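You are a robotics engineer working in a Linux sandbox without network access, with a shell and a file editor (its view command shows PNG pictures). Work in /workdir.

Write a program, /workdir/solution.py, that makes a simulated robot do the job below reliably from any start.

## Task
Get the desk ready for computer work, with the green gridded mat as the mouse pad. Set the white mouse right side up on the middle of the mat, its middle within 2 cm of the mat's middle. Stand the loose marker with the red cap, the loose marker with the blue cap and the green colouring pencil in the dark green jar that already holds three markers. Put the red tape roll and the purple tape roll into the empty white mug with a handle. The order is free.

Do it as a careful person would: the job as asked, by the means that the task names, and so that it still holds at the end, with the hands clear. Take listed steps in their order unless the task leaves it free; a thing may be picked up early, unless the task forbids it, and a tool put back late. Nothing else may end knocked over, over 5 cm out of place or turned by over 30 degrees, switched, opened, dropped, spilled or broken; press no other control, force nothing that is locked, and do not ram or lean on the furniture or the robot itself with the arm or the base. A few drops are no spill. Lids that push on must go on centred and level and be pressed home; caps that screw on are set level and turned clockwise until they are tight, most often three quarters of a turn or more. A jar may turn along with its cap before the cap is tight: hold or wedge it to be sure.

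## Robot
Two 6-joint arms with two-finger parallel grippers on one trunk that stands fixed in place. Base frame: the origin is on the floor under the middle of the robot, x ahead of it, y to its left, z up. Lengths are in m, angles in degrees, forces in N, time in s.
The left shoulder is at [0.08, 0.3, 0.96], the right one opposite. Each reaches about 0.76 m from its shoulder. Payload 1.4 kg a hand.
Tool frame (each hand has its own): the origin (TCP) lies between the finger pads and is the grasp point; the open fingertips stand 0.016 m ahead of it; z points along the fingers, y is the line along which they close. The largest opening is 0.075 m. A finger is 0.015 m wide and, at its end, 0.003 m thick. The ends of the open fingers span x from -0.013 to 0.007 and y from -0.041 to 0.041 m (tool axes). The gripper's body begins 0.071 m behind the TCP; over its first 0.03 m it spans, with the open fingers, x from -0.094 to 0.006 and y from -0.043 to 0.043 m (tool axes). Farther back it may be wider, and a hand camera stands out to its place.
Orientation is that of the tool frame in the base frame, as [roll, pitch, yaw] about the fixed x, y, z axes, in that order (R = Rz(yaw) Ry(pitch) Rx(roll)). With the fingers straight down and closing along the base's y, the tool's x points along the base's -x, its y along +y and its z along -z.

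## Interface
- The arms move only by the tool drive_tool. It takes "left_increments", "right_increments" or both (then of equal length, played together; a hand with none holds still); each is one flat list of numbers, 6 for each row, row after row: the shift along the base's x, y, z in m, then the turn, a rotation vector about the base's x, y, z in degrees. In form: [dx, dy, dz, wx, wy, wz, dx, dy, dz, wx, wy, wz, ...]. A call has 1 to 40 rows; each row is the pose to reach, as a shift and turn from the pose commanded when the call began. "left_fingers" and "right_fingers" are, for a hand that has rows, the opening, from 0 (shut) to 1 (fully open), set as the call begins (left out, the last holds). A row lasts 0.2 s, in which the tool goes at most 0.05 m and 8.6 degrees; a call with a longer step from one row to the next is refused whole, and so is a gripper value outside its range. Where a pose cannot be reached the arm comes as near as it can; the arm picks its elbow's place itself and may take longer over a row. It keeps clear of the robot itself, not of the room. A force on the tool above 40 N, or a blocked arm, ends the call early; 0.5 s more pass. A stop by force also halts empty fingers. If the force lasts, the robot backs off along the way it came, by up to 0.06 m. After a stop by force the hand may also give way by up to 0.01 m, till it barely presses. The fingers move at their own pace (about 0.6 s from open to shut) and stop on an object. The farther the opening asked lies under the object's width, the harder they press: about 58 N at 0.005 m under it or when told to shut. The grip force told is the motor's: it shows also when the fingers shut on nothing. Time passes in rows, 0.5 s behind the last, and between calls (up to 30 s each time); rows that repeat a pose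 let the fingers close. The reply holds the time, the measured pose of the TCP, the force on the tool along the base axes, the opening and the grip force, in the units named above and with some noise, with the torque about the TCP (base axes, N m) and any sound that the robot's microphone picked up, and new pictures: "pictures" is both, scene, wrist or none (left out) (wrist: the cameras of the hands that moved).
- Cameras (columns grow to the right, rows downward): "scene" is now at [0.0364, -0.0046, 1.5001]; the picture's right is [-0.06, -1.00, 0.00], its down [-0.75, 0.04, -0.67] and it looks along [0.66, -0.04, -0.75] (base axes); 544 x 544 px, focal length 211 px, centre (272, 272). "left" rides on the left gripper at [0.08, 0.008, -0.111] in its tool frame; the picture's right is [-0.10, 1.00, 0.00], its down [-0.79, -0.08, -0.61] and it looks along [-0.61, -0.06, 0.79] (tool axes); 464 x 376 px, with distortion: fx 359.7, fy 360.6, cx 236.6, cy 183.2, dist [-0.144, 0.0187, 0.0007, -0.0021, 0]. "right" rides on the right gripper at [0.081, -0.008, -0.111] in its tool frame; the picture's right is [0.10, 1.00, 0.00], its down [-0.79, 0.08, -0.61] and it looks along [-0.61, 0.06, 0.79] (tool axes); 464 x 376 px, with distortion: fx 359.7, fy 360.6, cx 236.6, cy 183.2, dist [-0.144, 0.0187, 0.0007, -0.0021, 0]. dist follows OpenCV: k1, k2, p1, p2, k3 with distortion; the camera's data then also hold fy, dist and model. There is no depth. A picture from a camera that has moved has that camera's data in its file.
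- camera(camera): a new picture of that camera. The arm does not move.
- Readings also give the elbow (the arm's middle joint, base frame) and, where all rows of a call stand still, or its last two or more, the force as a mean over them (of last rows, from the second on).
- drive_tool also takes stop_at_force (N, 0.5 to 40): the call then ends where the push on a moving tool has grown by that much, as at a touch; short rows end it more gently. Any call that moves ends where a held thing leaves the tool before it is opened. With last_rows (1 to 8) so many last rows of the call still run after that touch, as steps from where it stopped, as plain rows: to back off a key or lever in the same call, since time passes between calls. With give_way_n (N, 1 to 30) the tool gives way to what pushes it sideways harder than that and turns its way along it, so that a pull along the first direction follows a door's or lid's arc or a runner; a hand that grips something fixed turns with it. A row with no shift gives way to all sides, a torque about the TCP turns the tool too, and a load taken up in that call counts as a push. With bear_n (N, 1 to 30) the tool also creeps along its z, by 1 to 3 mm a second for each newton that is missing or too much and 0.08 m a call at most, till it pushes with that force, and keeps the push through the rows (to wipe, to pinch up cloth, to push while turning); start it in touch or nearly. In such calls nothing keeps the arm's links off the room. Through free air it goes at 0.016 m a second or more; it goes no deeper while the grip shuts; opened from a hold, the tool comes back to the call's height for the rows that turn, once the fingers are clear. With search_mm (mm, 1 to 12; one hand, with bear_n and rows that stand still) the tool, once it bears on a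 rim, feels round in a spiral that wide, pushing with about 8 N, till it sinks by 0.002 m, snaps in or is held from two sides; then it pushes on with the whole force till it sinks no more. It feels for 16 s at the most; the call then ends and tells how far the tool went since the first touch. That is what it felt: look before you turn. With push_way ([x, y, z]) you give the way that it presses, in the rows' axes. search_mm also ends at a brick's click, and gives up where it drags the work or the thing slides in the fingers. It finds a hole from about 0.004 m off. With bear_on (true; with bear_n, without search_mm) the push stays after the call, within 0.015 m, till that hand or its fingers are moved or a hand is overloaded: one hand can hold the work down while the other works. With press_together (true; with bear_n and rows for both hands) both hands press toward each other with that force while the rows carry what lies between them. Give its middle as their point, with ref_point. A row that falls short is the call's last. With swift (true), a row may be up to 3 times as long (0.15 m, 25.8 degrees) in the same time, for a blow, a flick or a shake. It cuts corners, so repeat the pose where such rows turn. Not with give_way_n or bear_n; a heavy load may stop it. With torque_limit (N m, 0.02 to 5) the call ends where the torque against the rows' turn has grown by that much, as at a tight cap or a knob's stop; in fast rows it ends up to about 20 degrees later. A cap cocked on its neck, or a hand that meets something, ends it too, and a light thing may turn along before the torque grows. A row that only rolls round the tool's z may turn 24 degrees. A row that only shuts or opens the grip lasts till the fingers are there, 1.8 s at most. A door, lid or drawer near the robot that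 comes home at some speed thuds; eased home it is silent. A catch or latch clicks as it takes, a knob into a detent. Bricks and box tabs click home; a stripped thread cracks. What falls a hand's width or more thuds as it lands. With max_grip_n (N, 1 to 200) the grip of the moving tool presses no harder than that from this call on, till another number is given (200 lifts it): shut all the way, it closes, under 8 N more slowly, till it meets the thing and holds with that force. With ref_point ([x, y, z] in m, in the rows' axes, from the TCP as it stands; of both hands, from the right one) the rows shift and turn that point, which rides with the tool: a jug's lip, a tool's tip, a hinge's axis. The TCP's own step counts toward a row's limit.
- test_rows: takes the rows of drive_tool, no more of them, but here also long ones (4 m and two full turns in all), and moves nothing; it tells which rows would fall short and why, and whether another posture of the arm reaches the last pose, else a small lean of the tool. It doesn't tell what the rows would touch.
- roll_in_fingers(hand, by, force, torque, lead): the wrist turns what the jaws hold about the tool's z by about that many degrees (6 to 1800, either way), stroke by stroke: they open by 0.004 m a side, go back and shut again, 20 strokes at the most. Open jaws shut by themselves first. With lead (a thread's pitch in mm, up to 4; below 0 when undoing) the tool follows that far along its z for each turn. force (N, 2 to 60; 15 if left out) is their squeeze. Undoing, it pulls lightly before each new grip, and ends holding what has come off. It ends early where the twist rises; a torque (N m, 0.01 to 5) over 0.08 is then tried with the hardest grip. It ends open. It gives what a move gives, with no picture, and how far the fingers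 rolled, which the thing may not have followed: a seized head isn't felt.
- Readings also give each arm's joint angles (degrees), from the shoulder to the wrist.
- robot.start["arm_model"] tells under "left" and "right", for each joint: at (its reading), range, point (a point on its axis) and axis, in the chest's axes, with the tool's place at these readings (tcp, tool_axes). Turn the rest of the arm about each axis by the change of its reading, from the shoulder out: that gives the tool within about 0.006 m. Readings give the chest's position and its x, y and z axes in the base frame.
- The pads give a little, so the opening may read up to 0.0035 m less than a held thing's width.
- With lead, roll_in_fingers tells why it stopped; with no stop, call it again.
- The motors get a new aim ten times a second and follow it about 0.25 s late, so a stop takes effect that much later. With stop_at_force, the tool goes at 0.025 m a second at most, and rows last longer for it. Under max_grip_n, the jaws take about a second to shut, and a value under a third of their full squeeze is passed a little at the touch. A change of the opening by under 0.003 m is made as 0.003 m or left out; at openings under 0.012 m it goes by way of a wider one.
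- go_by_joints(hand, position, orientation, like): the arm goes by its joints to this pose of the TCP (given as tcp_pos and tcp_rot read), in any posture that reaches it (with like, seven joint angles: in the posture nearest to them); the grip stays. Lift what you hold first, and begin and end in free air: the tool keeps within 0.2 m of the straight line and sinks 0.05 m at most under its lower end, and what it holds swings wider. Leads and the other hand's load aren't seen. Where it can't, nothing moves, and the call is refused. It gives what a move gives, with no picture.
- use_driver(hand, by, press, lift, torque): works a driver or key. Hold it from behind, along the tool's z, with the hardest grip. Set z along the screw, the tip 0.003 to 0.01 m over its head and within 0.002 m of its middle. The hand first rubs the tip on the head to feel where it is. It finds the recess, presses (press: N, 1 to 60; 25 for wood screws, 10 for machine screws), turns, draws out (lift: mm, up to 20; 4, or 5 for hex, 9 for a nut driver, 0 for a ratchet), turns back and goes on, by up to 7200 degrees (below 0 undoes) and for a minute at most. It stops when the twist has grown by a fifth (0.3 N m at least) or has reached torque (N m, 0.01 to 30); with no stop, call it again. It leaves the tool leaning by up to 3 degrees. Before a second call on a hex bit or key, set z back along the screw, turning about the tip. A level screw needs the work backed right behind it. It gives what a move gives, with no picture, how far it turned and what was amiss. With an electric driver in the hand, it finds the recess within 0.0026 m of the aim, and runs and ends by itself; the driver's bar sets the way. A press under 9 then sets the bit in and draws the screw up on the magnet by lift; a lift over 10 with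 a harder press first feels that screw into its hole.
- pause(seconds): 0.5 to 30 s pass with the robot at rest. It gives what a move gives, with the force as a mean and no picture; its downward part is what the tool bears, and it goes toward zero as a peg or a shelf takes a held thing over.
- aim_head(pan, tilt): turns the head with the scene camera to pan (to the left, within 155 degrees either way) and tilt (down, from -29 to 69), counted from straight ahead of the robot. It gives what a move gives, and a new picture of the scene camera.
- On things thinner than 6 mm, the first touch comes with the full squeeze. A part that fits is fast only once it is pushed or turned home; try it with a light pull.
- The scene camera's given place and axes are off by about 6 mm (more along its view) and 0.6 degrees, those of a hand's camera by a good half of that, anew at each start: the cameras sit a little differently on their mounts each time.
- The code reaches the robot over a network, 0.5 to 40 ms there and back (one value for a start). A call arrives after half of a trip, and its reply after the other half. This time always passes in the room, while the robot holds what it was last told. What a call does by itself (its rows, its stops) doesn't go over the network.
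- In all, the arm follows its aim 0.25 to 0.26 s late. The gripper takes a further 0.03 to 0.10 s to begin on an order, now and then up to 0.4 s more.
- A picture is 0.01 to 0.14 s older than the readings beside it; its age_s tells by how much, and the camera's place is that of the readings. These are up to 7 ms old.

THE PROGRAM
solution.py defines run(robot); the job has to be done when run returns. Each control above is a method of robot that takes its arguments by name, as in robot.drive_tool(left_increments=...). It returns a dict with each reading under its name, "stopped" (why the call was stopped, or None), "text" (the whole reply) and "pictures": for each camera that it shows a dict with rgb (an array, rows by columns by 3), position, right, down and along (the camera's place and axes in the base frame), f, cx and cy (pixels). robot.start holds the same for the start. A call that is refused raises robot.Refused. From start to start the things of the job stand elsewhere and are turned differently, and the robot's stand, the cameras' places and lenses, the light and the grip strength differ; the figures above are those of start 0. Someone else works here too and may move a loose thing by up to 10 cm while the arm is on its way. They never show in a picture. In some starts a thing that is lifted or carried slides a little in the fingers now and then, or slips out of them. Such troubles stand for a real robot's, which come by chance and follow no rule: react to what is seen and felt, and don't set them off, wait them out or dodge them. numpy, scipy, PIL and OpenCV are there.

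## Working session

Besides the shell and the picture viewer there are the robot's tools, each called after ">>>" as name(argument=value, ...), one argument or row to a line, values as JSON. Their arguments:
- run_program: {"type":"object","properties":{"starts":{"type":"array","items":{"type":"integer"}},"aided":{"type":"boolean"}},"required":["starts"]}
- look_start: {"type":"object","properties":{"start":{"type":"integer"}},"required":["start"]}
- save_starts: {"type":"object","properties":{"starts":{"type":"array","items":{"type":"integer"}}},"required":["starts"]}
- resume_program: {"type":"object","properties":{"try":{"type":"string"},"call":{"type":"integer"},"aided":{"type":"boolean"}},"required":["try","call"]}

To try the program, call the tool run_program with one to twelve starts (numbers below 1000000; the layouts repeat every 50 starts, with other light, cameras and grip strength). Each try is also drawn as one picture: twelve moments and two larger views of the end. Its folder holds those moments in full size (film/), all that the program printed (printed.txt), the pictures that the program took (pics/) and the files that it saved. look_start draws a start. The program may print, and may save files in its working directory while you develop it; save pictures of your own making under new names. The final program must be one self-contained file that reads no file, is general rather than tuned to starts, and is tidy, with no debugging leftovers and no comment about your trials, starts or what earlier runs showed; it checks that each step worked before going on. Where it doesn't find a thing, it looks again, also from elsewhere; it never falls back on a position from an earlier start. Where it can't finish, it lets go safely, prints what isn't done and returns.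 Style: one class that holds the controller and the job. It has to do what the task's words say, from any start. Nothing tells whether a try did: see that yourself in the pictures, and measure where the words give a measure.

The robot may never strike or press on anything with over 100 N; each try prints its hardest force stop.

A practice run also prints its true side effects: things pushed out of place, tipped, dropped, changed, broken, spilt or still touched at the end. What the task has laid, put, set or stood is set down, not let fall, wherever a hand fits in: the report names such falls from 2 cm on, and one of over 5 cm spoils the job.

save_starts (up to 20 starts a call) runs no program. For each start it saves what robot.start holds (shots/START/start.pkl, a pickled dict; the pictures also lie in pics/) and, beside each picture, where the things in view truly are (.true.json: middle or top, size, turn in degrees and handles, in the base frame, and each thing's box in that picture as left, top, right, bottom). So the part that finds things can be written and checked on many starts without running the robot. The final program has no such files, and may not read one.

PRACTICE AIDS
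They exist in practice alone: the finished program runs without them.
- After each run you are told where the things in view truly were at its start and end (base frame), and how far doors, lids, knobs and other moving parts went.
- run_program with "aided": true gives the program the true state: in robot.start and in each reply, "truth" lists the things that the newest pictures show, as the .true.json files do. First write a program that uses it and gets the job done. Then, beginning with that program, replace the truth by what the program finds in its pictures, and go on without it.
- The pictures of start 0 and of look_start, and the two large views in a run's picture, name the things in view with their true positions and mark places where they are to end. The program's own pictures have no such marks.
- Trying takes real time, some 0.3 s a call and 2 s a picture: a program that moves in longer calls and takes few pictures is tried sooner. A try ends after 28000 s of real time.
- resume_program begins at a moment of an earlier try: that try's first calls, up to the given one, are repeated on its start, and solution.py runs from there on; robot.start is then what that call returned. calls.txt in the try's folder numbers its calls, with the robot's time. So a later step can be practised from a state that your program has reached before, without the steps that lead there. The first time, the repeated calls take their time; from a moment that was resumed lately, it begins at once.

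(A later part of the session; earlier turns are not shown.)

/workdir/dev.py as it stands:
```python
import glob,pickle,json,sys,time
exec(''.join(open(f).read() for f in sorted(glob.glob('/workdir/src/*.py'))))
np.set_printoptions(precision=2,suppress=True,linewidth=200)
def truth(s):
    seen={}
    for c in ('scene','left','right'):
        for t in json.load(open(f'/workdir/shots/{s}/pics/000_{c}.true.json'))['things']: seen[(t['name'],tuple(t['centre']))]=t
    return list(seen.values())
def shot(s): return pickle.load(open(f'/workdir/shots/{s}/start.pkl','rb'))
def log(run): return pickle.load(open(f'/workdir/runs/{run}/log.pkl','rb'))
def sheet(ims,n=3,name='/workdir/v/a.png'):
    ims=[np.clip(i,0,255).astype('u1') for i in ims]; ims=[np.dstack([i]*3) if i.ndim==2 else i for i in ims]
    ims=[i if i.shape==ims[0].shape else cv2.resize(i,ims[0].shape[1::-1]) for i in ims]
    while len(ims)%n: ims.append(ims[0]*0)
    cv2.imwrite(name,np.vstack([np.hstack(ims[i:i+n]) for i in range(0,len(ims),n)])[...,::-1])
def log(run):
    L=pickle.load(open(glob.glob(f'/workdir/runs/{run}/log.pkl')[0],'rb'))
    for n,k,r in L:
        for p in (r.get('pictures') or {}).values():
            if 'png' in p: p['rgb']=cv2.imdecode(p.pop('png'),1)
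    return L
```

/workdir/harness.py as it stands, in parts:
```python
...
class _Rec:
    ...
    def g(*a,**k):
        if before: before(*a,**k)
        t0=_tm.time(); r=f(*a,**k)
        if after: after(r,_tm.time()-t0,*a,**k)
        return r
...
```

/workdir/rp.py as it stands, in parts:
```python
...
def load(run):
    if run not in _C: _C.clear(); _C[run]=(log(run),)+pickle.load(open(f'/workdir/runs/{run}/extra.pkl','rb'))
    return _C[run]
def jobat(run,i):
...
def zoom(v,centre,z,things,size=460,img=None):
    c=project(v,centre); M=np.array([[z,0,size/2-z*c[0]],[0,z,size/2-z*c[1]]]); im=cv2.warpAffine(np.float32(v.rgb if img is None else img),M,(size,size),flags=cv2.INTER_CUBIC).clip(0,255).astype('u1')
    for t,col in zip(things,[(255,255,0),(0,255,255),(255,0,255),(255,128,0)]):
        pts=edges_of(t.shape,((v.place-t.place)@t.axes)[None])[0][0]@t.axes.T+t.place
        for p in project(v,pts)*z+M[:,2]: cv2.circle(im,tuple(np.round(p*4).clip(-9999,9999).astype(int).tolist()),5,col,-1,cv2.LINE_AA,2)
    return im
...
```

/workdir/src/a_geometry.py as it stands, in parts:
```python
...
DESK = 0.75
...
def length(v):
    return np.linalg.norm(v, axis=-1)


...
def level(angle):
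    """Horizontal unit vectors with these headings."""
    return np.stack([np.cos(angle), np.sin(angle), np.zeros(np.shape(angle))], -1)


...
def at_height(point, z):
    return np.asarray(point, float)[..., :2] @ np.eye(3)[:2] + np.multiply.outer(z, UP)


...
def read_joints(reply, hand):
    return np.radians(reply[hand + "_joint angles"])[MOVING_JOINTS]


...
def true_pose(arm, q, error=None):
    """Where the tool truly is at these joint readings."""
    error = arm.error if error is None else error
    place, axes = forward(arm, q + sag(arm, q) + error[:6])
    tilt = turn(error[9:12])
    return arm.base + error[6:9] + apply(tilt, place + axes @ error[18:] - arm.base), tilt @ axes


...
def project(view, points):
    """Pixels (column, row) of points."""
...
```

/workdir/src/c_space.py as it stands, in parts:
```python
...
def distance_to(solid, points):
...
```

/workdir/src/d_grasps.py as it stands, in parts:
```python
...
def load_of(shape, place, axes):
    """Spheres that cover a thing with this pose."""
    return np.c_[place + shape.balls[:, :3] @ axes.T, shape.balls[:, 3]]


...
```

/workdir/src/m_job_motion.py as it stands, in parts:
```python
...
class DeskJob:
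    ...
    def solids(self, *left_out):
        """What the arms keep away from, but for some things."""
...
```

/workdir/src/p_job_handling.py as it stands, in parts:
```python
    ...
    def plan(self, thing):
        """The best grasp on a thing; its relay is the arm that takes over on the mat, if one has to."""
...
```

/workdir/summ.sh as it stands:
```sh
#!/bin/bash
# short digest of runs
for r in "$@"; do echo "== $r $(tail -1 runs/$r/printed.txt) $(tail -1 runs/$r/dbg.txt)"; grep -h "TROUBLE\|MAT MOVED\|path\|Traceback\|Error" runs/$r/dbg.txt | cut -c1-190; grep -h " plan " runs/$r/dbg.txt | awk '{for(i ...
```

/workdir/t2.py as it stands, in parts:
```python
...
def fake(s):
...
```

>>> run_program(
  starts=[9,76,22,23,25,32],
  aided=true,
)

```text
start 9: the program ran to its end; ended at 1192 s after 538 calls; force stops 1, the hardest at 40 N; side effects: none; picture: runs/011_start9/film.png
truly, at the start (base frame, m): wireless mouse middle [0.174, 0.528, 0.766], turned -40.0 degrees; craft mat middle [0.276, 0.332, 0.751], turned 135.0 degrees; paint marker middle [0.264, 0.17, 0.756], turned 129.0 degrees; marker jar middle [0.32, 0.513, 0.8], turned 54.0 degrees; paint marker middle [0.394, 0.145, 0.756], turned 137.0 degrees; colouring pencil middle [0.424, 0.167, 0.753], turned 129.0 degrees; washi tape roll middle [0.297, 0.226, 0.759], turned 135.0 degrees; blank mug middle [0.454, 0.268, 0.797], turned 135.0 degrees; washi tape roll middle [0.264, 0.637, 0.757], turned 75.0 degrees; keyboard delete key middle [0.07, 0.544, 0.763], slid to -0.0 (shut 0.0, open 0.002); paint marker middle [0.304, 0.514, 0.824], turned 54.0 degrees; keyboard enter key middle [0.033, 0.514, 0.763], slid to -0.0 (shut 0.0, open 0.002); paint marker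 middle [0.33, 0.526, 0.824], turned 54.0 degrees; paint marker middle [0.327, 0.498, 0.824], turned 54.0 degrees; laptop stand middle [0.096, 0.704, 0.826], turned -45.0 degrees; phone middle [0.095, 0.704, 0.754], turned 49.0 degrees
truly, at the end (base frame, m): wireless mouse middle [0.174, 0.528, 0.766], turned -40.0 degrees; craft mat middle [0.276, 0.333, 0.751], turned 135.0 degrees; paint marker middle [0.31, 0.496, 0.824], turned -77.0 degrees; marker jar middle [0.32, 0.513, 0.8], turned 53.0 degrees; paint marker middle [0.36, 0.303, 0.758], turned 45.0 degrees; colouring pencil middle [0.301, 0.513, 0.833], turned -5.0 degrees; blank mug middle [0.455, 0.267, 0.797], turned 133.0 degrees; washi tape roll middle [0.465, 0.257, 0.778], turned -53.0 degrees; wireless keyboard middle [-0.062, 0.61, 0.755], turned -45.0 degrees; sticky note block middle [-0.021, 0.891, 0.98], turned 57.0 degrees; word block sign middle [-0.308, 1.057, 0.815], turned 37.0 degrees; paint marker middle [-0.086, 0.955, 0.824], turned 45.0 degrees; paint marker middle [-0.106, 0.974, 0.824], turned 45.0 degrees; keyboard eight key middle [-0.01, 0.623, 0.763], slid to -0.0 (shut 0.0, open 0.002); mint desk organiser middle [-0.021, 0.891, 0.859], turned 45.0 degrees
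truly, parts that move: keyboard delete key slides from 0 (shut) to 2 (open) mm: -0 at the start, -0 to -0 on the way, -0 at the end; keyboard enter key slides from 0 (shut) to 2 (open) mm: -0 at the start, -0 to -0 on the way, -0 at the end; printer ink door turns from 0 (shut) to 70 (open) degrees: 0 at the start, 0 to 0 on the way, 0 at the end; printer copy key slides from 0 (shut) to 2 (open) mm: -0 at the start, -0 to -0 on the way, -0 at the end; printer test page key slides from 0 (shut) to 2 (open) mm: -0 at the start, -0 to -0 on the way, -0 at the end; keyboard space key slides from 0 (shut) to 2 (open) mm: -0 at the start, -0 to -0 on the way, -0 at the end; printer lid turns from 0 (shut) to 85 (open) degrees: -0 at the start, -0 to -0 on the way, -0 at the end; keyboard z key slides from 0 (shut) to 2 (open) mm: -0 at the start, -0 to -0 on the way, -0 at the end
Trouble: the red tape roll is not where it was seen.
Trouble: the dark green jar is not where it was seen.
Trouble: there is no room for the marker with the blue cap on the mat.
Trouble: the marker with the blue cap does not stay before the dark green jar.
Trouble: the dark green jar is not where it was seen.
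Trouble: stopped in row 24 (left hand): the force on the tool passed its limit at 40 N (the readings are from after the stop); the commanded pose is now the measured one.
Trouble: the left arm fell short of a pose.
Trouble: the left arm fell short of a pose.
Trouble: the dark green jar is not where it was seen.
Trouble: the dark green jar is not where it was seen.
Trouble: the dark green jar is not where it was seen.
Trouble: there is no way to take hold of the white mouse.
Trouble: there is no way to take hold of the white mouse.
Trouble: there is no way to take hold of the white mouse.
Trouble: there is no way to take hold of the green pencil.
Not done: marker with the blue cap, white mouse.

start 76: the program ran to its end; ended at 447 s after 247 calls; force stops 0; side effects: none; picture: runs/011_start76/film.png
truly, at the start (base frame, m): wireless mouse middle [0.499, 0.174, 0.766], turned -85.0 degrees; craft mat middle [0.53, -0.01, 0.751], turned 90.0 degrees; paint marker middle [0.412, -0.169, 0.756], turned -89.0 degrees; marker jar middle [0.709, 0.066, 0.8], turned -150.0 degrees; paint marker middle [0.48, -0.23, 0.756], turned 90.0 degrees; colouring pencil middle [0.53, -0.229, 0.753], turned 90.0 degrees; washi tape roll middle [0.47, -0.1, 0.759], turned 90.0 degrees; blank mug middle [0.602, -0.222, 0.797], turned -83.0 degrees; washi tape roll middle [0.733, 0.2, 0.757], turned -67.0 degrees; printer copy key middle [0.395, -0.405, 0.868], slid to -0.0 (shut 0.0, open 0.002); printer test page key middle [0.435, -0.405, 0.868], slid to -0.0 (shut 0.0, open 0.002); printer ink door middle [0.37, -0.41, 0.795], turned to 0.0 degrees (shut 0.0, open 70.0); keyboard enter key middle [0.487, 0.29, 0.763], slid to -0.0 (shut 0.0, open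 0.002); keyboard l key middle [0.487, 0.355, 0.763], slid to -0.0 (shut 0.0, open 0.002); keyboard m key middle [0.463, 0.4, 0.763], slid to -0.0 (shut 0.0, open 0.002); keyboard p key middle [0.51, 0.336, 0.763], slid to -0.0 (shut 0.0, open 0.002)
truly, at the end (base frame, m): wireless mouse middle [0.526, -0.01, 0.768], turned -88.0 degrees; craft mat middle [0.53, -0.01, 0.751], turned 90.0 degrees; marker jar middle [0.709, 0.066, 0.8], turned -150.0 degrees; paint marker middle [0.709, 0.064, 0.824], turned 35.0 degrees; colouring pencil middle [0.692, 0.056, 0.833], turned 29.0 degrees; blank mug middle [0.603, -0.222, 0.797], turned -82.0 degrees; printer copy key middle [0.395, -0.405, 0.868], slid to -0.0 (shut 0.0, open 0.002); printer test page key middle [0.435, -0.405, 0.868], slid to -0.0 (shut 0.0, open 0.002); printer ink door middle [0.37, -0.41, 0.795], turned to 0.0 degrees (shut 0.0, open 70.0); printer lid middle [0.481, -0.608, 0.875], turned to -0.0 degrees (shut 0.0, open 85.0); keyboard space key middle [0.44, 0.455, 0.763], slid to -0.0 (shut 0.0, open 0.002); keyboard v key middle [0.463, 0.479, 0.763], slid to -0.0 (shut 0.0, open 0.002); keyboard b key middle [0.463, 0.453, 0.763], slid to -0.0 (shut 0.0, open 0.002); keyboard c key middle [0.463, 0.506, 0.763], slid to -0.0 (shut 0.0, open 0.002); keyboard n key middle [0.463, 0.426, 0.763], slid to -0.0 (shut 0.0, open 0.002); printer middle [0.522, -0.575, 0.835], turned -90.0 degrees
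truly, parts that move: printer copy key slides from 0 (shut) to 2 (open) mm: -0 at the start, -0 to -0 on the way, -0 at the end; printer test page key slides from 0 (shut) to 2 (open) mm: -0 at the start, -0 to -0 on the way, -0 at the end; printer ink door turns from 0 (shut) to 70 (open) degrees: 0 at the start, 0 to 0 on the way, 0 at the end; keyboard enter key slides from 0 (shut) to 2 (open) mm: -0 at the start, -0 to -0 on the way, -0 at the end; keyboard l key slides from 0 (shut) to 2 (open) mm: -0 at the start, -0 to -0 on the way, -0 at the end; keyboard m key slides from 0 (shut) to 2 (open) mm: -0 at the start, -0 to -0 on the way, -0 at the end; keyboard p key slides from 0 (shut) to 2 (open) mm: -0 at the start, -0 to -0 on the way, -0 at the end; keyboard k key slides from 0 (shut) to 2 (open) mm: -0 at the start, -0 to -0 on the way, -0 at the end
The desk is ready.

start 22: the program ran to its end; ended at 507 s after 291 calls; force stops 0; side effects: none; picture: runs/011_start22/film.png
truly, at the start (base frame, m): wireless mouse middle [0.473, 0.212, 0.766], turned -85.0 degrees; craft mat middle [0.48, 0.04, 0.751], turned 90.0 degrees; paint marker middle [0.38, -0.18, 0.756], turned 90.0 degrees; marker jar middle [0.622, 0.133, 0.8], turned 82.0 degrees; paint marker middle [0.435, -0.209, 0.756], turned -85.0 degrees; colouring pencil middle [0.488, -0.204, 0.753], turned 84.0 degrees; washi tape roll middle [0.42, -0.05, 0.759], turned 90.0 degrees; blank mug middle [0.56, -0.131, 0.797], turned 90.0 degrees; washi tape roll middle [0.674, 0.27, 0.757], turned 78.0 degrees; printer copy key middle [0.345, -0.355, 0.868], slid to -0.0 (shut 0.0, open 0.002); printer test page key middle [0.385, -0.355, 0.868], slid to -0.0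 (shut 0.0, open 0.002); printer ink door middle [0.32, -0.36, 0.795], turned to 0.0 degrees (shut 0.0, open 70.0); keyboard enter key middle [0.437, 0.34, 0.763], slid to -0.0 (shut 0.0, open 0.002); keyboard delete key middle [0.484, 0.335, 0.763], slid to -0.0 (shut 0.0, open 0.002); keyboard p key middle [0.46, 0.386, 0.763], slid to -0.0 (shut 0.0, open 0.002); keyboard l key middle [0.437, 0.405, 0.763], slid to -0.0 (shut 0.0, open 0.002)
truly, at the end (base frame, m): wireless mouse middle [0.481, 0.038, 0.768], turned -88.0 degrees; craft mat middle [0.48, 0.04, 0.751], turned 90.0 degrees; paint marker middle [0.632, 0.135, 0.818], turned 47.0 degrees; marker jar middle [0.622, 0.133, 0.8], turned 82.0 degrees; paint marker middle [0.603, 0.123, 0.824], turned 75.0 degrees; colouring pencil middle [0.605, 0.139, 0.833], turned 142.0 degrees; blank mug middle [0.56, -0.132, 0.797], turned 91.0 degrees; washi tape roll middle [0.56, -0.15, 0.778], turned -7.0 degrees; printer copy key middle [0.345, -0.355, 0.868], slid to -0.0 (shut 0.0, open 0.002); printer test page key middle [0.385, -0.355, 0.868], slid to -0.0 (shut 0.0, open 0.002); printer lid middle [0.431, -0.558, 0.875], turned to -0.0 degrees (shut 0.0, open 85.0); keyboard space key middle [0.39, 0.505, 0.763], slid to -0.0 (shut 0.0, open 0.002); printer middle [0.472, -0.525, 0.835], turned -90.0 degrees; keyboard b key middle [0.413, 0.503, 0.763], slid to -0.0 (shut 0.0, open 0.002); keyboard v key middle [0.413, 0.529, 0.763], slid to -0.0 (shut 0.0, open 0.002); keyboard n key middle [0.413, 0.476, 0.763], slid to -0.0 (shut 0.0, open 0.002)
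truly, parts that move: printer copy key slides from 0 (shut) to 2 (open) mm: -0 at the start, -0 to -0 on the way, -0 at the end; printer test page key slides from 0 (shut) to 2 (open) mm: -0 at the start, -0 to -0 on the way, -0 at the end; printer ink door turns from 0 (shut) to 70 (open) degrees: 0 at the start, 0 to 0 on the way, 0 at the end; keyboard enter key slides from 0 (shut) to 2 (open) mm: -0 at the start, -0 to -0 on the way, -0 at the end; keyboard delete key slides from 0 (shut) to 2 (open) mm: -0 at the start, -0 to -0 on the way, -0 at the end; keyboard p key slides from 0 (shut) to 2 (open) mm: -0 at the start, -0 to -0 on the way, -0 at the end; keyboard l key slides from 0 (shut) to 2 (open) mm: -0 at the start, -0 to -0 on the way, -0 at the end; printer lid turns from 0 (shut) to 85 (open) degrees: -0 at the start, -0 to -0 on the way, -0 at the end
Trouble: stopped in row 3 (right hand): the held thing left the tool; the commanded pose is now the measured one.
The desk is ready.

start 23: the program ran to its end; ended at 508 s after 279 calls; force stops 0; side effects: none; picture: runs/011_start23/film.png
truly, at the start (base frame, m): wireless mouse middle [0.598, 0.226, 0.766], turned -85.0 degrees; craft mat middle [0.53, 0.04, 0.751], turned 90.0 degrees; paint marker middle [0.4, -0.163, 0.756], turned -91.0 degrees; marker jar middle [0.708, 0.058, 0.8], turned -124.0 degrees; paint marker middle [0.449, -0.179, 0.756], turned 99.0 degrees; colouring pencil middle [0.547, -0.189, 0.753], turned -93.0 degrees; washi tape roll middle [0.47, -0.05, 0.759], turned 90.0 degrees; blank mug middle [0.61, -0.131, 0.797], turned 90.0 degrees; washi tape roll middle [0.728, 0.194, 0.757], turned -60.0 degrees; printer copy key middle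 [0.395, -0.355, 0.868], slid to -0.0 (shut 0.0, open 0.002); printer ink door middle [0.37, -0.36, 0.795], turned to 0.0 degrees (shut 0.0, open 70.0); printer test page key middle [0.435, -0.355, 0.868], slid to -0.0 (shut 0.0, open 0.002); keyboard enter key middle [0.487, 0.34, 0.763], slid to -0.0 (shut 0.0, open 0.002); keyboard l key middle [0.487, 0.405, 0.763], slid to -0.0 (shut 0.0, open 0.002); keyboard delete key middle [0.534, 0.335, 0.763], slid to -0.0 (shut 0.0, open 0.002); keyboard p key middle [0.51, 0.386, 0.763], slid to -0.0 (shut 0.0, open 0.002)
truly, at the end (base frame, m): wireless mouse middle [0.542, 0.257, 0.766], turned -84.0 degrees; craft mat middle [0.53, 0.04, 0.751], turned 90.0 degrees; paint marker middle [0.704, 0.054, 0.824], turned -136.0 degrees; marker jar middle [0.708, 0.058, 0.8], turned -124.0 degrees; paint marker middle [0.694, 0.047, 0.824], turned -52.0 degrees; colouring pencil middle [0.684, 0.048, 0.832], turned 77.0 degrees; blank mug middle [0.613, -0.13, 0.797], turned 88.0 degrees; washi tape roll middle [0.624, -0.144, 0.778], turned 23.0 degrees; printer copy key middle [0.395, -0.355, 0.868], slid to -0.0 (shut 0.0, open 0.002); printer test page key middle [0.435, -0.355, 0.868], slid to -0.0 (shut 0.0, open 0.002); printer lid middle [0.481, -0.558, 0.875], turned to -0.0 degrees (shut 0.0, open 85.0); printer ink door middle [0.37, -0.36, 0.795], turned to 0.0 degrees (shut 0.0, open 70.0); keyboard space key middle [0.44, 0.505, 0.763], slid to -0.0 (shut 0.0, open 0.002); printer middle [0.522, -0.525, 0.835], turned -90.0 degrees; keyboard b key middle [0.463, 0.503, 0.763], slid to -0.0 (shut 0.0, open 0.002); keyboard v key middle [0.463, 0.529, 0.763], slid to -0.0 (shut 0.0, open 0.002)
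truly, parts that move: printer copy key slides from 0 (shut) to 2 (open) mm: -0 at the start, -0 to -0 on the way, -0 at the end; printer ink door turns from 0 (shut) to 70 (open) degrees: 0 at the start, 0 to 0 on the way, 0 at the end; printer test page key slides from 0 (shut) to 2 (open) mm: -0 at the start, -0 to -0 on the way, -0 at the end; keyboard enter key slides from 0 (shut) to 2 (open) mm: -0 at the start, -0 to -0 on the way, -0 at the end; keyboard l key slides from 0 (shut) to 2 (open) mm: -0 at the start, -0 to -0 on the way, -0 at the end; keyboard delete key slides from 0 (shut) to 2 (open) mm: -0 at the start, -0 to -0 on the way, -0 at the end; keyboard p key slides from 0 (shut) to 2 (open) mm: -0 at the start, -0 to -0 on the way, -0 at the end; printer lid turns from 0 (shut) to 85 (open) degrees: -0 at the start, -0 to -0 on the way, -0 at the end
Trouble: the white mouse is not where it was seen.
Trouble: the white mouse is not in the hand.
Trouble: there is no way to take hold of the white mouse.
Trouble: there is no way to take hold of the white mouse.
Trouble: there is no way to take hold of the white mouse.
Trouble: there is no way to take hold of the white mouse.
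Not done: white mouse.

start 25: the program ran to its end; ended at 436 s after 257 calls; force stops 0; side effects: none; picture: runs/011_start25/film.png
truly, at the start (base frame, m): wireless mouse middle [0.423, 0.192, 0.766], turned -85.0 degrees; craft mat middle [0.449, 0.024, 0.751], turned -7.0 degrees; paint marker middle [0.359, -0.191, 0.756], turned -81.0 degrees; marker jar middle [0.679, 0.112, 0.8], turned 173.0 degrees; paint marker middle [0.449, -0.23, 0.756], turned 95.0 degrees; colouring pencil middle [0.48, -0.229, 0.753], turned 90.0 degrees; washi tape roll middle [0.367, 0.094, 0.759], turned -7.0 degrees; blank mug middle [0.56, -0.181, 0.797], turned 90.0 degrees; washi tape roll middle [0.616, 0.215, 0.757], turned 111.0 degrees; printer test page key middle [0.385, -0.405, 0.868], slid to -0.0 (shut 0.0, open 0.002); printer copy key middle [0.345, -0.405, 0.868], slid to -0.0 (shut 0.0, open 0.002); keyboard enter key middle [0.437, 0.29, 0.763], slid to -0.0 (shut 0.0, open 0.002); keyboard l key middle [0.437, 0.355, 0.763], slid to -0.0 (shut 0.0, open 0.002); keyboard p key middle [0.46, 0.336, 0.763], slid to -0.0 (shut 0.0, open 0.002); keyboard o key middle [0.46, 0.363, 0.763], slid to -0.0 (shut 0.0, open 0.002); keyboard delete key middle [0.484, 0.285, 0.763], slid to -0.0 (shut 0.0, open 0.002)
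truly, at the end (base frame, m): wireless mouse middle [0.453, 0.022, 0.768], turned -91.0 degrees; craft mat middle [0.449, 0.024, 0.751], turned -7.0 degrees; marker jar middle [0.679, 0.112, 0.8], turned 173.0 degrees; paint marker middle [0.68, 0.111, 0.824], turned 34.0 degrees; colouring pencil middle [0.666, 0.103, 0.833], turned -146.0 degrees; blank mug middle [0.558, -0.182, 0.797], turned 93.0 degrees; printer copy key middle [0.345, -0.405, 0.868], slid to -0.0 (shut 0.0, open 0.002); printer test page key middle [0.385, -0.405, 0.868], slid to -0.0 (shut 0.0, open 0.002); printer ink door middle [0.32, -0.41, 0.795], turned to 0.0 degrees (shut 0.0, open 70.0); printer lid middle [0.431, -0.608, 0.875], turned to -0.0 degrees (shut 0.0, open 85.0); keyboard space key middle [0.39, 0.455, 0.763], slid to -0.0 (shut 0.0, open 0.002); keyboard c key middle [0.413, 0.506, 0.763], slid to -0.0 (shut 0.0, open 0.002); keyboard x key middle [0.413, 0.532, 0.763], slid to -0.0 (shut 0.0, open 0.002); keyboard v key middle [0.413, 0.479, 0.763], slid to -0.0 (shut 0.0, open 0.002); printer middle [0.472, -0.575, 0.835], turned -90.0 degrees; keyboard z key middle [0.413, 0.559, 0.763], slid to -0.0 (shut 0.0, open 0.002)
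truly, parts that move: printer test page key slides from 0 (shut) to 2 (open) mm: -0 at the start, -0 to -0 on the way, -0 at the end; printer copy key slides from 0 (shut) to 2 (open) mm: -0 at the start, -0 to -0 on the way, -0 at the end; keyboard enter key slides from 0 (shut) to 2 (open) mm: -0 at the start, -0 to -0 on the way, -0 at the end; keyboard l key slides from 0 (shut) to 2 (open) mm: -0 at the start, -0 to -0 on the way, -0 at the end; keyboard p key slides from 0 (shut) to 2 (open) mm: -0 at the start, -0 to -0 on the way, -0 at the end; keyboard o key slides from 0 (shut) to 2 (open) mm: -0 at the start, -0 to -0 on the way, -0 at the end; keyboard delete key slides from 0 (shut) to 2 (open) mm: -0 at the start, -0 to -0 on the way, -0 at the end; printer ink door turns from 0 (shut) to 70 (open) degrees: 0 at the start, 0 to 0 on the way, 0 at the end
The desk is ready.

start 32: the program ran to its end; ended at 402 s after 239 calls; force stops 0; side effects: none; picture: runs/011_start32/film.png
truly, at the start (base frame, m): wireless mouse middle [0.388, 0.235, 0.766], turned -85.0 degrees; craft mat middle [0.48, 0.04, 0.751], turned 90.0 degrees; paint marker middle [0.37, -0.175, 0.756], turned 104.0 degrees; marker jar middle [0.663, 0.124, 0.8], turned 11.0 degrees; paint marker middle [0.427, -0.171, 0.756], turned -98.0 degrees; colouring pencil middle [0.48, -0.179, 0.753], turned 90.0 degrees; washi tape roll middle [0.42, -0.05, 0.759], turned 90.0 degrees; blank mug middle [0.56, -0.131, 0.797], turned 90.0 degrees; washi tape roll middle [0.526, 0.206, 0.757], turned 55.0 degrees; printer copy key middle [0.345, -0.355, 0.868], slid to -0.0 (shut 0.0, open 0.002); printer test page key middle [0.385, -0.355, 0.868], slid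 to -0.0 (shut 0.0, open 0.002); printer ink door middle [0.32, -0.36, 0.795], turned to 0.0 degrees (shut 0.0, open 70.0); keyboard enter key middle [0.437, 0.34, 0.763], slid to -0.0 (shut 0.0, open 0.002); keyboard delete key middle [0.484, 0.335, 0.763], slid to -0.0 (shut 0.0, open 0.002); keyboard p key middle [0.46, 0.386, 0.763], slid to -0.0 (shut 0.0, open 0.002); keyboard l key middle [0.437, 0.405, 0.763], slid to -0.0 (shut 0.0, open 0.002)
truly, at the end (base frame, m): wireless mouse middle [0.477, 0.04, 0.768], turned -89.0 degrees; craft mat middle [0.48, 0.04, 0.751], turned 90.0 degrees; marker jar middle [0.663, 0.124, 0.8], turned 11.0 degrees; blank mug middle [0.532, -0.178, 0.797], turned 96.0 degrees; printer copy key middle [0.345, -0.355, 0.868], slid to -0.0 (shut 0.0, open 0.002); printer test page key middle [0.385, -0.355, 0.868], slid to -0.0 (shut 0.0, open 0.002); printer lid middle [0.431, -0.558, 0.875], turned to -0.0 degrees (shut 0.0, open 85.0); printer ink door middle [0.32, -0.36, 0.795], turned to 0.0 degrees (shut 0.0, open 70.0); printer middle [0.472, -0.525, 0.835], turned -90.0 degrees; keyboard space key middle [0.39, 0.505, 0.763], slid to -0.0 (shut 0.0, open 0.002); keyboard v key middle [0.413, 0.529, 0.763], slid to -0.0 (shut 0.0, open 0.002); keyboard b key middle [0.413, 0.503, 0.763], slid to -0.0 (shut 0.0, open 0.002); keyboard c key middle [0.413, 0.556, 0.763], slid to -0.0 (shut 0.0, open 0.002); keyboard n key middle [0.413, 0.476, 0.763], slid to -0.0 (shut 0.0, open 0.002); keyboard x key middle [0.413, 0.582, 0.763], slid to -0.0 (shut 0.0, open 0.002); keyboard m key middle [0.413, 0.45, 0.763], slid to -0.0 (shut 0.0, open 0.002)
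truly, parts that move: printer copy key slides from 0 (shut) to 2 (open) mm: -0 at the start, -0 to -0 on the way, -0 at the end; printer test page key slides from 0 (shut) to 2 (open) mm: -0 at the start, -0 to -0 on the way, -0 at the end; printer ink door turns from 0 (shut) to 70 (open) degrees: 0 at the start, 0 to 0 on the way, 0 at the end; keyboard enter key slides from 0 (shut) to 2 (open) mm: -0 at the start, -0 to -0 on the way, -0 at the end; keyboard delete key slides from 0 (shut) to 2 (open) mm: -0 at the start, -0 to -0 on the way, -0 at the end; keyboard p key slides from 0 (shut) to 2 (open) mm: -0 at the start, -0 to -0 on the way, -0 at the end; keyboard l key slides from 0 (shut) to 2 (open) mm: -0 at the start, -0 to -0 on the way, -0 at the end; printer lid turns from 0 (shut) to 85 (open) degrees: -0 at the start, -0 to -0 on the way, -0 at the end
The desk is ready.
```

```bash
cd /workdir; ./summ.sh 011_start76 011_start22 011_start25 011_start32; grep -n "white mouse" runs/011_start23/dbg.txt | head -30 | cut -c1-170; grep "desk \[" runs/011_start23/dbg.txt; grep "grip" runs/011_start23/dbg.txt | tail -3
```

```text
== 011_start76 The desk is ready. [247] end t= 447.0
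tap:r8.2 tap:l>r27.0 tap:r1.5 red:r0.0 blu:r0.0 gre:r0.2 whi:l0.5 
3 1 5 5 11 left
1.43 2.06 6.30 5.69 4.75 within
== 011_start22 The desk is ready. [291] end t= 507.4
[176] TROUBLE stopped in row 3 (right hand): the held thing left the tool; the commanded pose is now the measured one ['put_away', 'pick', 'slide', 'travel', 'drive']
tap:r6.8 tap:l>r5.4 tap:r1.0 red:r0.0 blu:r0.0 blu:r0.0 gre:r>r4.9 gre:l0.0 whi:l0.0 
3 1 2 -1 9 left
0.77 3.88 6.09 1.40 1.72 within
== 011_start25 The desk is ready. [257] end t= 436.1
tap:r6.8 tap:l>r4.3 tap:r1.0 red:r0.0 blu:r0.0 gre:r0.0 whi:l0.8 
2 3 17 12 10 left
1.17 3.05 1.08 5.83 5.02 within
== 011_start32 The desk is ready. [239] end t= 401.6
tap:r6.8 tap:r5.2 red:r0.0 blu:r0.0 gre:r0.0 whi:l0.1 
4 1 6 3 12 left
2.08 2.68 5.94 1.12 6.16 within
12:[12]    desk white mouse 1.39 [598 227] 6 err [0 1 0]
81:[257]  plan white mouse left cost 0.1 relay None 0s z [ 0.34  0.03 -0.94]
82:[259]    near white mouse 0.19 shift [-8  4  0] 8.6deg err [ 47 -24   0]
83:[259] TROUBLE the white mouse is not where it was seen ['put_away', 'reach_for', 'measure']
85:[261]    desk white mouse 1.41 [543 256] 6 err [0 1 0]
86:[261]  plan white mouse left cost 12.0 relay None 0s z [ 0.57  0.06 -0.82]
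87:[263]    near white mouse 0.94 shift [0 2 0] 4.3deg err [0 2 0]
90:[273] TROUBLE the white mouse is not in the hand ['put_away', 'pick', 'check_hold']
92:[275] TROUBLE there is no way to take hold of the white mouse ['put_away', 'reach_for', 'plan']
94:[276] TROUBLE there is no way to take hold of the white mouse ['put_away', 'reach_for', 'plan']
96:[277] TROUBLE there is no way to take hold of the white mouse ['put_away', 'reach_for', 'plan']
98:[278] TROUBLE there is no way to take hold of the white mouse ['put_away', 'reach_for', 'plan']
[12] desk [[388, -272, 768, 294], [422, 294, 547, 694], [582, 318, 768, 618]] -0.1
[252]   grip 0.014 -> 0.0139 [673  71 897] [-4.2, 1.9, 2.5]
[270]   grip 0.000 -> 0.0499 [550 259 784] [-2.7, -0.5, 6.6]
[271]   grip 0.075 -> 0.0749 [547 254 780] [-1.1, -0.8, 2.9]
```

View /workdir/runs/011_start23/film.png

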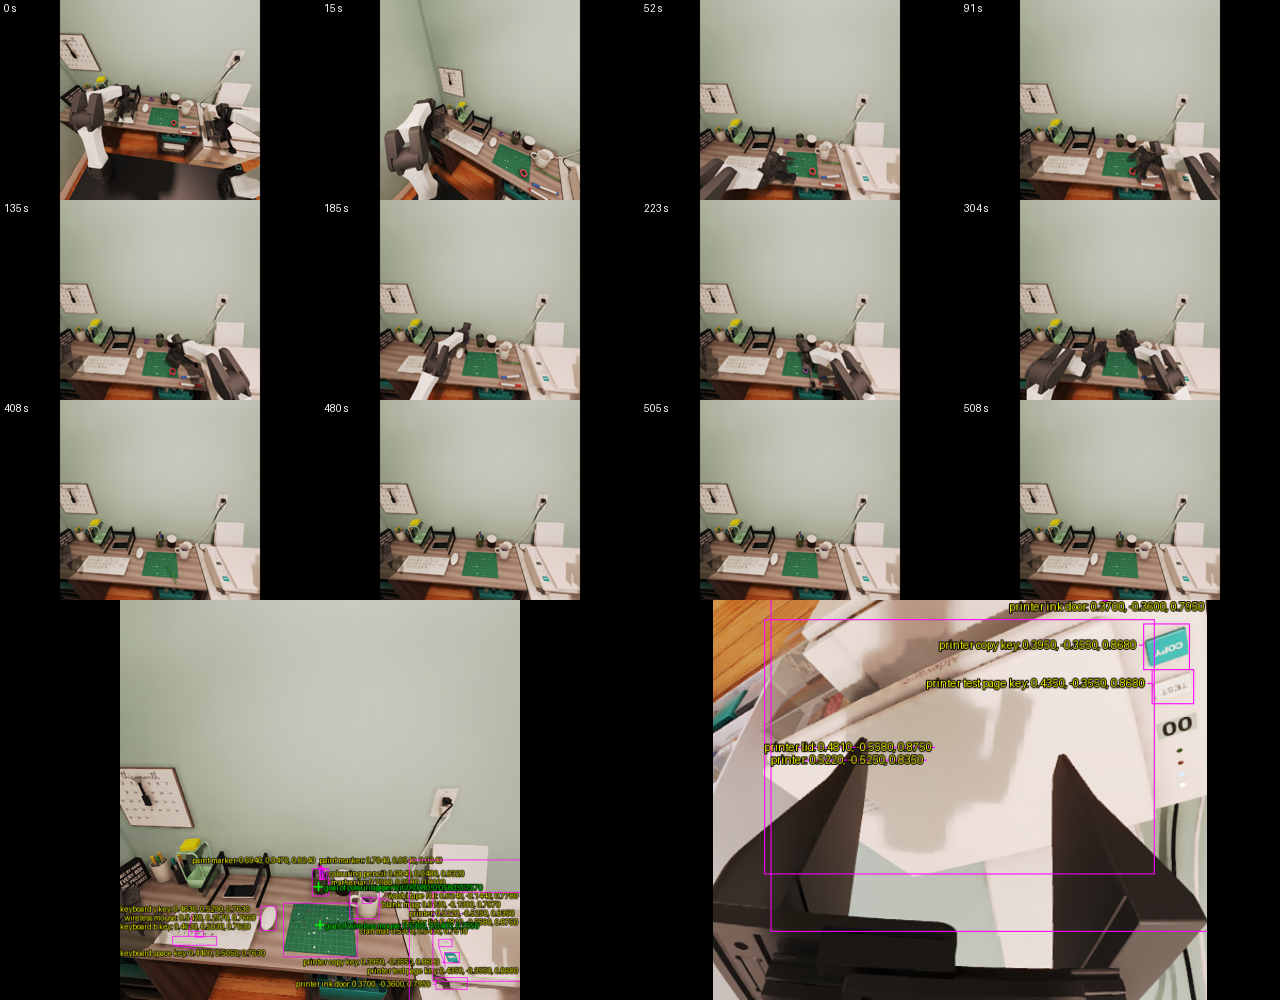

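```bash
cd /workdir && cat > g4.py <<'E'
from rp import *
run='011_start23'; L,V,S=load(run)
j,v,a=jobat(run,263); j2,v2,_=jobat(run,275)
im=np.ascontiguousarray(v.rgb.astype('u1'))
for b in j.furniture[2:]:
  for h in (DESK,DESK+.013):
    P=at_height(b.place+at_height(np.array([[1,1],[1,-1],[-1,-1],[-1,1],[1,1]])*b.half,0)@b.axes.T,h); P=np.concatenate([np.linspace(P[k],P[k+1],200) for k in range(4)])
    for p in project(v,P): 
        if abs(p).max()<999: cv2.circle(im,tuple(p.round().astype(int).tolist()),0,(255,0,255) if h==DESK else (0,255,255),-1)
sheet([cv2.resize(im,None,fx=1.5,fy=1.5),zoom(v2,j2.mouse.place if j2.mouse.place is not None else j.mouse.place,8,[])],2)
for i in range(263,272):
    o=L[i][2]; q=read_joints(o,'left'); print(i,(true_pose(a,q)[0]*1000).round(),o['left_wrist_force'],o['left_grip_width'])
print([ (t['name'],t['centre'],t['size']) for t in L[263][2]['truth'] if 'keyboard' in t['name'] or 'mouse' in t['name']][:5])
E
python3 g4.py; python3 - <<'E'
import json,glob
for f in sorted(glob.glob('/workdir/shots/*/pics/*.true.json')):
    T=json.load(open(f))['things']; k=[t for t in T if t['name']=='wireless keyboard']; e=[t for t in T if t['name']=='keyboard enter key']
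    if k and e: print(k[0],e[0]); break
E
```

```text
263 [524. 250. 822.] [-1.0, -0.5, 1.5] 0.0749
264 [536. 257. 793.] [-4.3, -0.7, 1.8] 0.0749
265 [539. 257. 792.] [-3.3, -1.6, 6.3] 0.0748
266 [540. 258. 791.] [-4.1, -2.2, 7.7] 0.0748
267 [540. 259. 790.] [-4.9, -2.0, 9.0] 0.0748
268 [540. 259. 790.] [-5.7, -1.3, 10.4] 0.0748
269 [549. 258. 790.] [-5.7, -1.9, 8.6] 0.0748
270 [550. 260. 784.] [-2.7, -0.5, 6.6] 0.0499
271 [547. 255. 779.] [-1.1, -0.8, 2.9] 0.0749Traceback (most recent call last):
  File "/workdir/g4.py", line 13, in <module>
    print([ (t['name'],t['centre'],t['size']) for t in L[263][2]['truth'] if 'keyboard' in t['name'] or 'mouse' in t['name']][:5])
                                   ~^^^^^^^^
KeyError: 'size'
```

View /workdir/v/a.png

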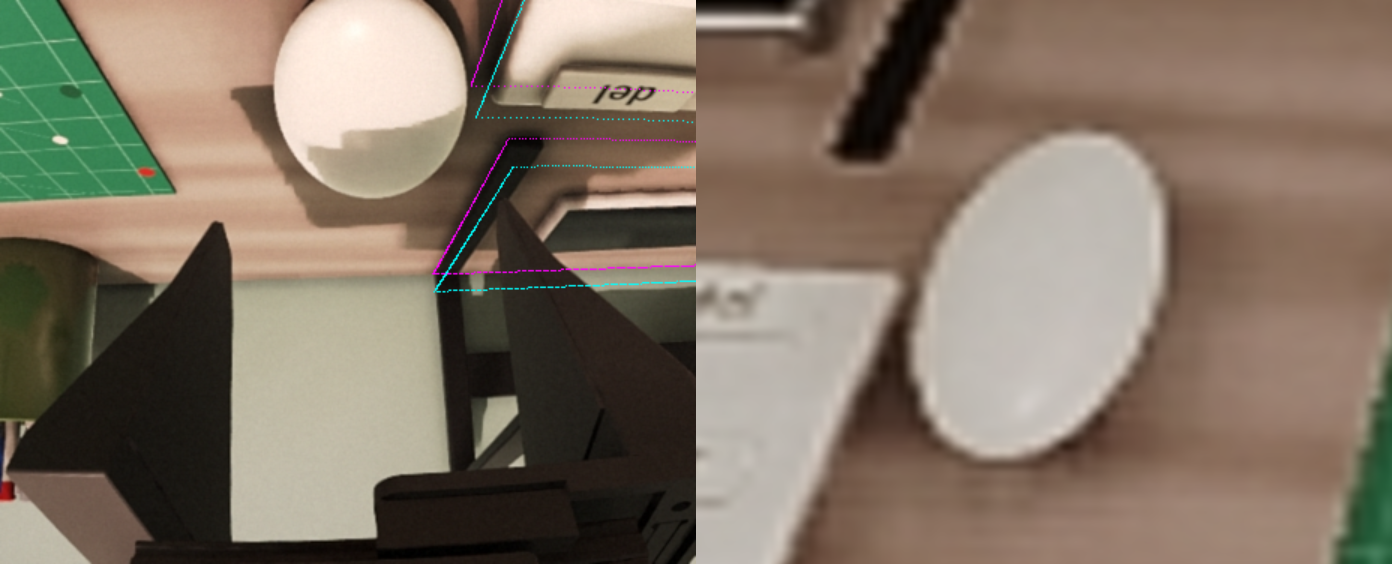

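```bash
cd /workdir && cat tworld.py | head -30; cat > t3.py <<'E'
from t2 import *
def outline_pts(t):
    b=load_of(t.shape,t.place,t.axes); return b
def cases(n,seed,which):
    rng=np.random.default_rng(seed); out=[]
    while len(out)<n:
        s=int(rng.integers(36))
        if s==9: continue
        j=fake(s)
        if j is None: continue
        key=[t for t in truth(s) if t['name']=='keyboard enter key'][0]['centre']
        k=int(rng.choice(which)); t=j.loose[k]
        for o in j.loose[:k]: o.place=None; o.done=True
        for _ in range(30):
            p=t.place+rng.uniform(.04,.09)*level(rng.uniform(0,7)); b=load_of(t.shape,p,t.axes); rel=b[:,:2]-key[:2]
            if min((distance_to(so,b[:,:3])-b[:,3]).min() for so in j.solids(t))>.006 and rel[:,0].min()>-.085 and rel[:,0].max()<.27 and rel[:,1].min()>-.6 and rel[:,1].max()<-.03:
                t.place=p; out.append((s,k,j,t,p[:2]-key[:2])); break
    return out
if __name__=='__main__':
    which=list(map(int,sys.argv[1].split(','))); res=[]
    for s,k,j,t,rel in cases(int(sys.argv[2]),int(sys.argv[3]),which):
        try: g=j.plan(t); c=g.cost
        except RuntimeError: c=999
        res.append(c)
        if c>float(sys.argv[4]): print(f's{s} k{k} c{c:.0f} at',(t.place[:2]*1000).round(),'rel',(rel*1000).round(),'reach',[round(float(length((t.place-a.base)[:2])),3) for a in j.arms],flush=True)
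    res=np.array(res); print(which,'n',len(res),'>10',(res>10).sum(),'>15',(res>15).sum(),'none',(res>900).sum())
E
(python3 t3.py 5,2,3,4 120 0 12 > /tmp/a.txt &  python3 t3.py 0,1 60 0 16 > /tmp/b.txt; wait); cat /tmp/a.txt /tmp/b.txt
```

```text
def true_things(T):
    """things and furniture from truth lists (dev only)"""
    out={}; jar=[t for t in T if t['name']=='marker jar']
    def mk(name,shape,t,off=0.,yaw0=0.):
        R=about('z',np.radians(t.get('yaw',0))+yaw0)
        out[name]=Record(name=name,shape=shape,place=np.array(t['centre'])+R[:,0]*off,axes=R,tilt=t.get('tilt'))
    nm=nr=0
    for t in T:
        n=t['name']
        if n=='wireless mouse': mk('mouse',MOUSE,t,0,np.pi/2)
        if n=='marker jar': mk('jar',JAR,t)
        if n=='blank mug': mk('mug',MUG,t)
        if n=='colouring pencil': mk('pencil',PENCIL,t)
        if n=='paint marker' and t['centre'][2]<.8: mk('m%d'%nm,MARKER,t); nm+=1
        if n=='washi tape roll': mk('r%d'%nr,ROLL,t); nr+=1
    return out
def true_furniture(key,yaw=0.):
    R=about('z',yaw); o=np.array([key[0],key[1],0])-R@[.437,.34,0]
    def b(x0,x1,y0,y1,h): return block(o+R@[(x0+x1)/2,(y0+y1)/2,0],yaw,((x1-x0)/2,(y1-y0)/2),h)
    return [b(.3,.75,-.75,-.315,.17),b(.75,1.,-1,1,1.),b(.52,.713,.312,.6,.155),b(.38,.5,.30,.7,.016),post(o+R@[.66,-.045,0],.042,.085)]
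def vessel_solids(th):
    m=th['mug']; return [solid_of(m),block(m.place+m.axes[:,0]*.055,heading(m.axes[:,0]),(.016,0),.085,.007)],[solid_of(th['jar']),post(th['jar'].place,.024,.146)]
[5, 2, 3, 4] n 120 >10 1 >15 0 none 0
[0, 1] n 60 >10 2 >15 0 none 0
```

```bash
cd /workdir && cat > t4.py <<'E'
from t2 import *
s,k=int(sys.argv[1]),int(sys.argv[2]); j=fake(s); key=np.array([t for t in truth(s) if t['name']=='keyboard enter key'][0]['centre']); t=j.loose[k]
for o in j.loose[:k]: o.place=None; o.done=True
X=eval(sys.argv[3]); Y=eval(sys.argv[4]); print('     ',*[f'{y*1000:5.0f}' for y in Y]); t0=time.time()
for x in X:
    row=[]
    for y in Y:
        t.place=np.r_[key[:2]+[x,y],t.place[2]]; b=load_of(t.shape,t.place,t.axes)
        if min((distance_to(so,b[:,:3])-b[:,3]).min() for so in j.solids(t))<.003: row.append('    .'); continue
        try: row.append(f'{j.plan(t).cost:5.0f}')
        except RuntimeError: row.append('  XXX')
    print(f'{x*1000:5.0f}',*row,flush=True)
print(f'{time.time()-t0:.0f}s')
E
python3 t4.py 23 5 "np.arange(-.03,.24,.04)" "[-.065,-.075,-.085,-.1,-.12,-.15,-.18,-.21]" > /tmp/a.txt & python3 t4.py 2 1 "np.arange(.04,.27,.04)" "[-.055,-.065,-.08,-.1,-.13,-.16]" > /tmp/b.txt; wait; cat /tmp/a.txt /tmp/b.txt
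```

```text
        -65   -75   -85  -100  -120  -150  -180  -210
  -30     .   XXX     3     0     0     0     0     0
   10     .   XXX     3     0     0     0     0     0
   50     .   XXX     5     2     0     0     0     0
   90   XXX   XXX     9     4     0     0     0     0
  130   XXX   XXX    12     4     0     0     0     1
  170   XXX   XXX    13     4     0     0     1     5
  210   XXX   XXX    13     4     1     1     4   XXX
2s
        -55   -65   -80  -100  -130  -160
   40     .     .     5     .     .     .
   80     .     5     4     4     5     3
  120    10     7     4     4     4     5
  160    11     7     4     4     4     4
  200    12     7     4     4     4     4
  240    13     8     5     5     5     5
50s
```

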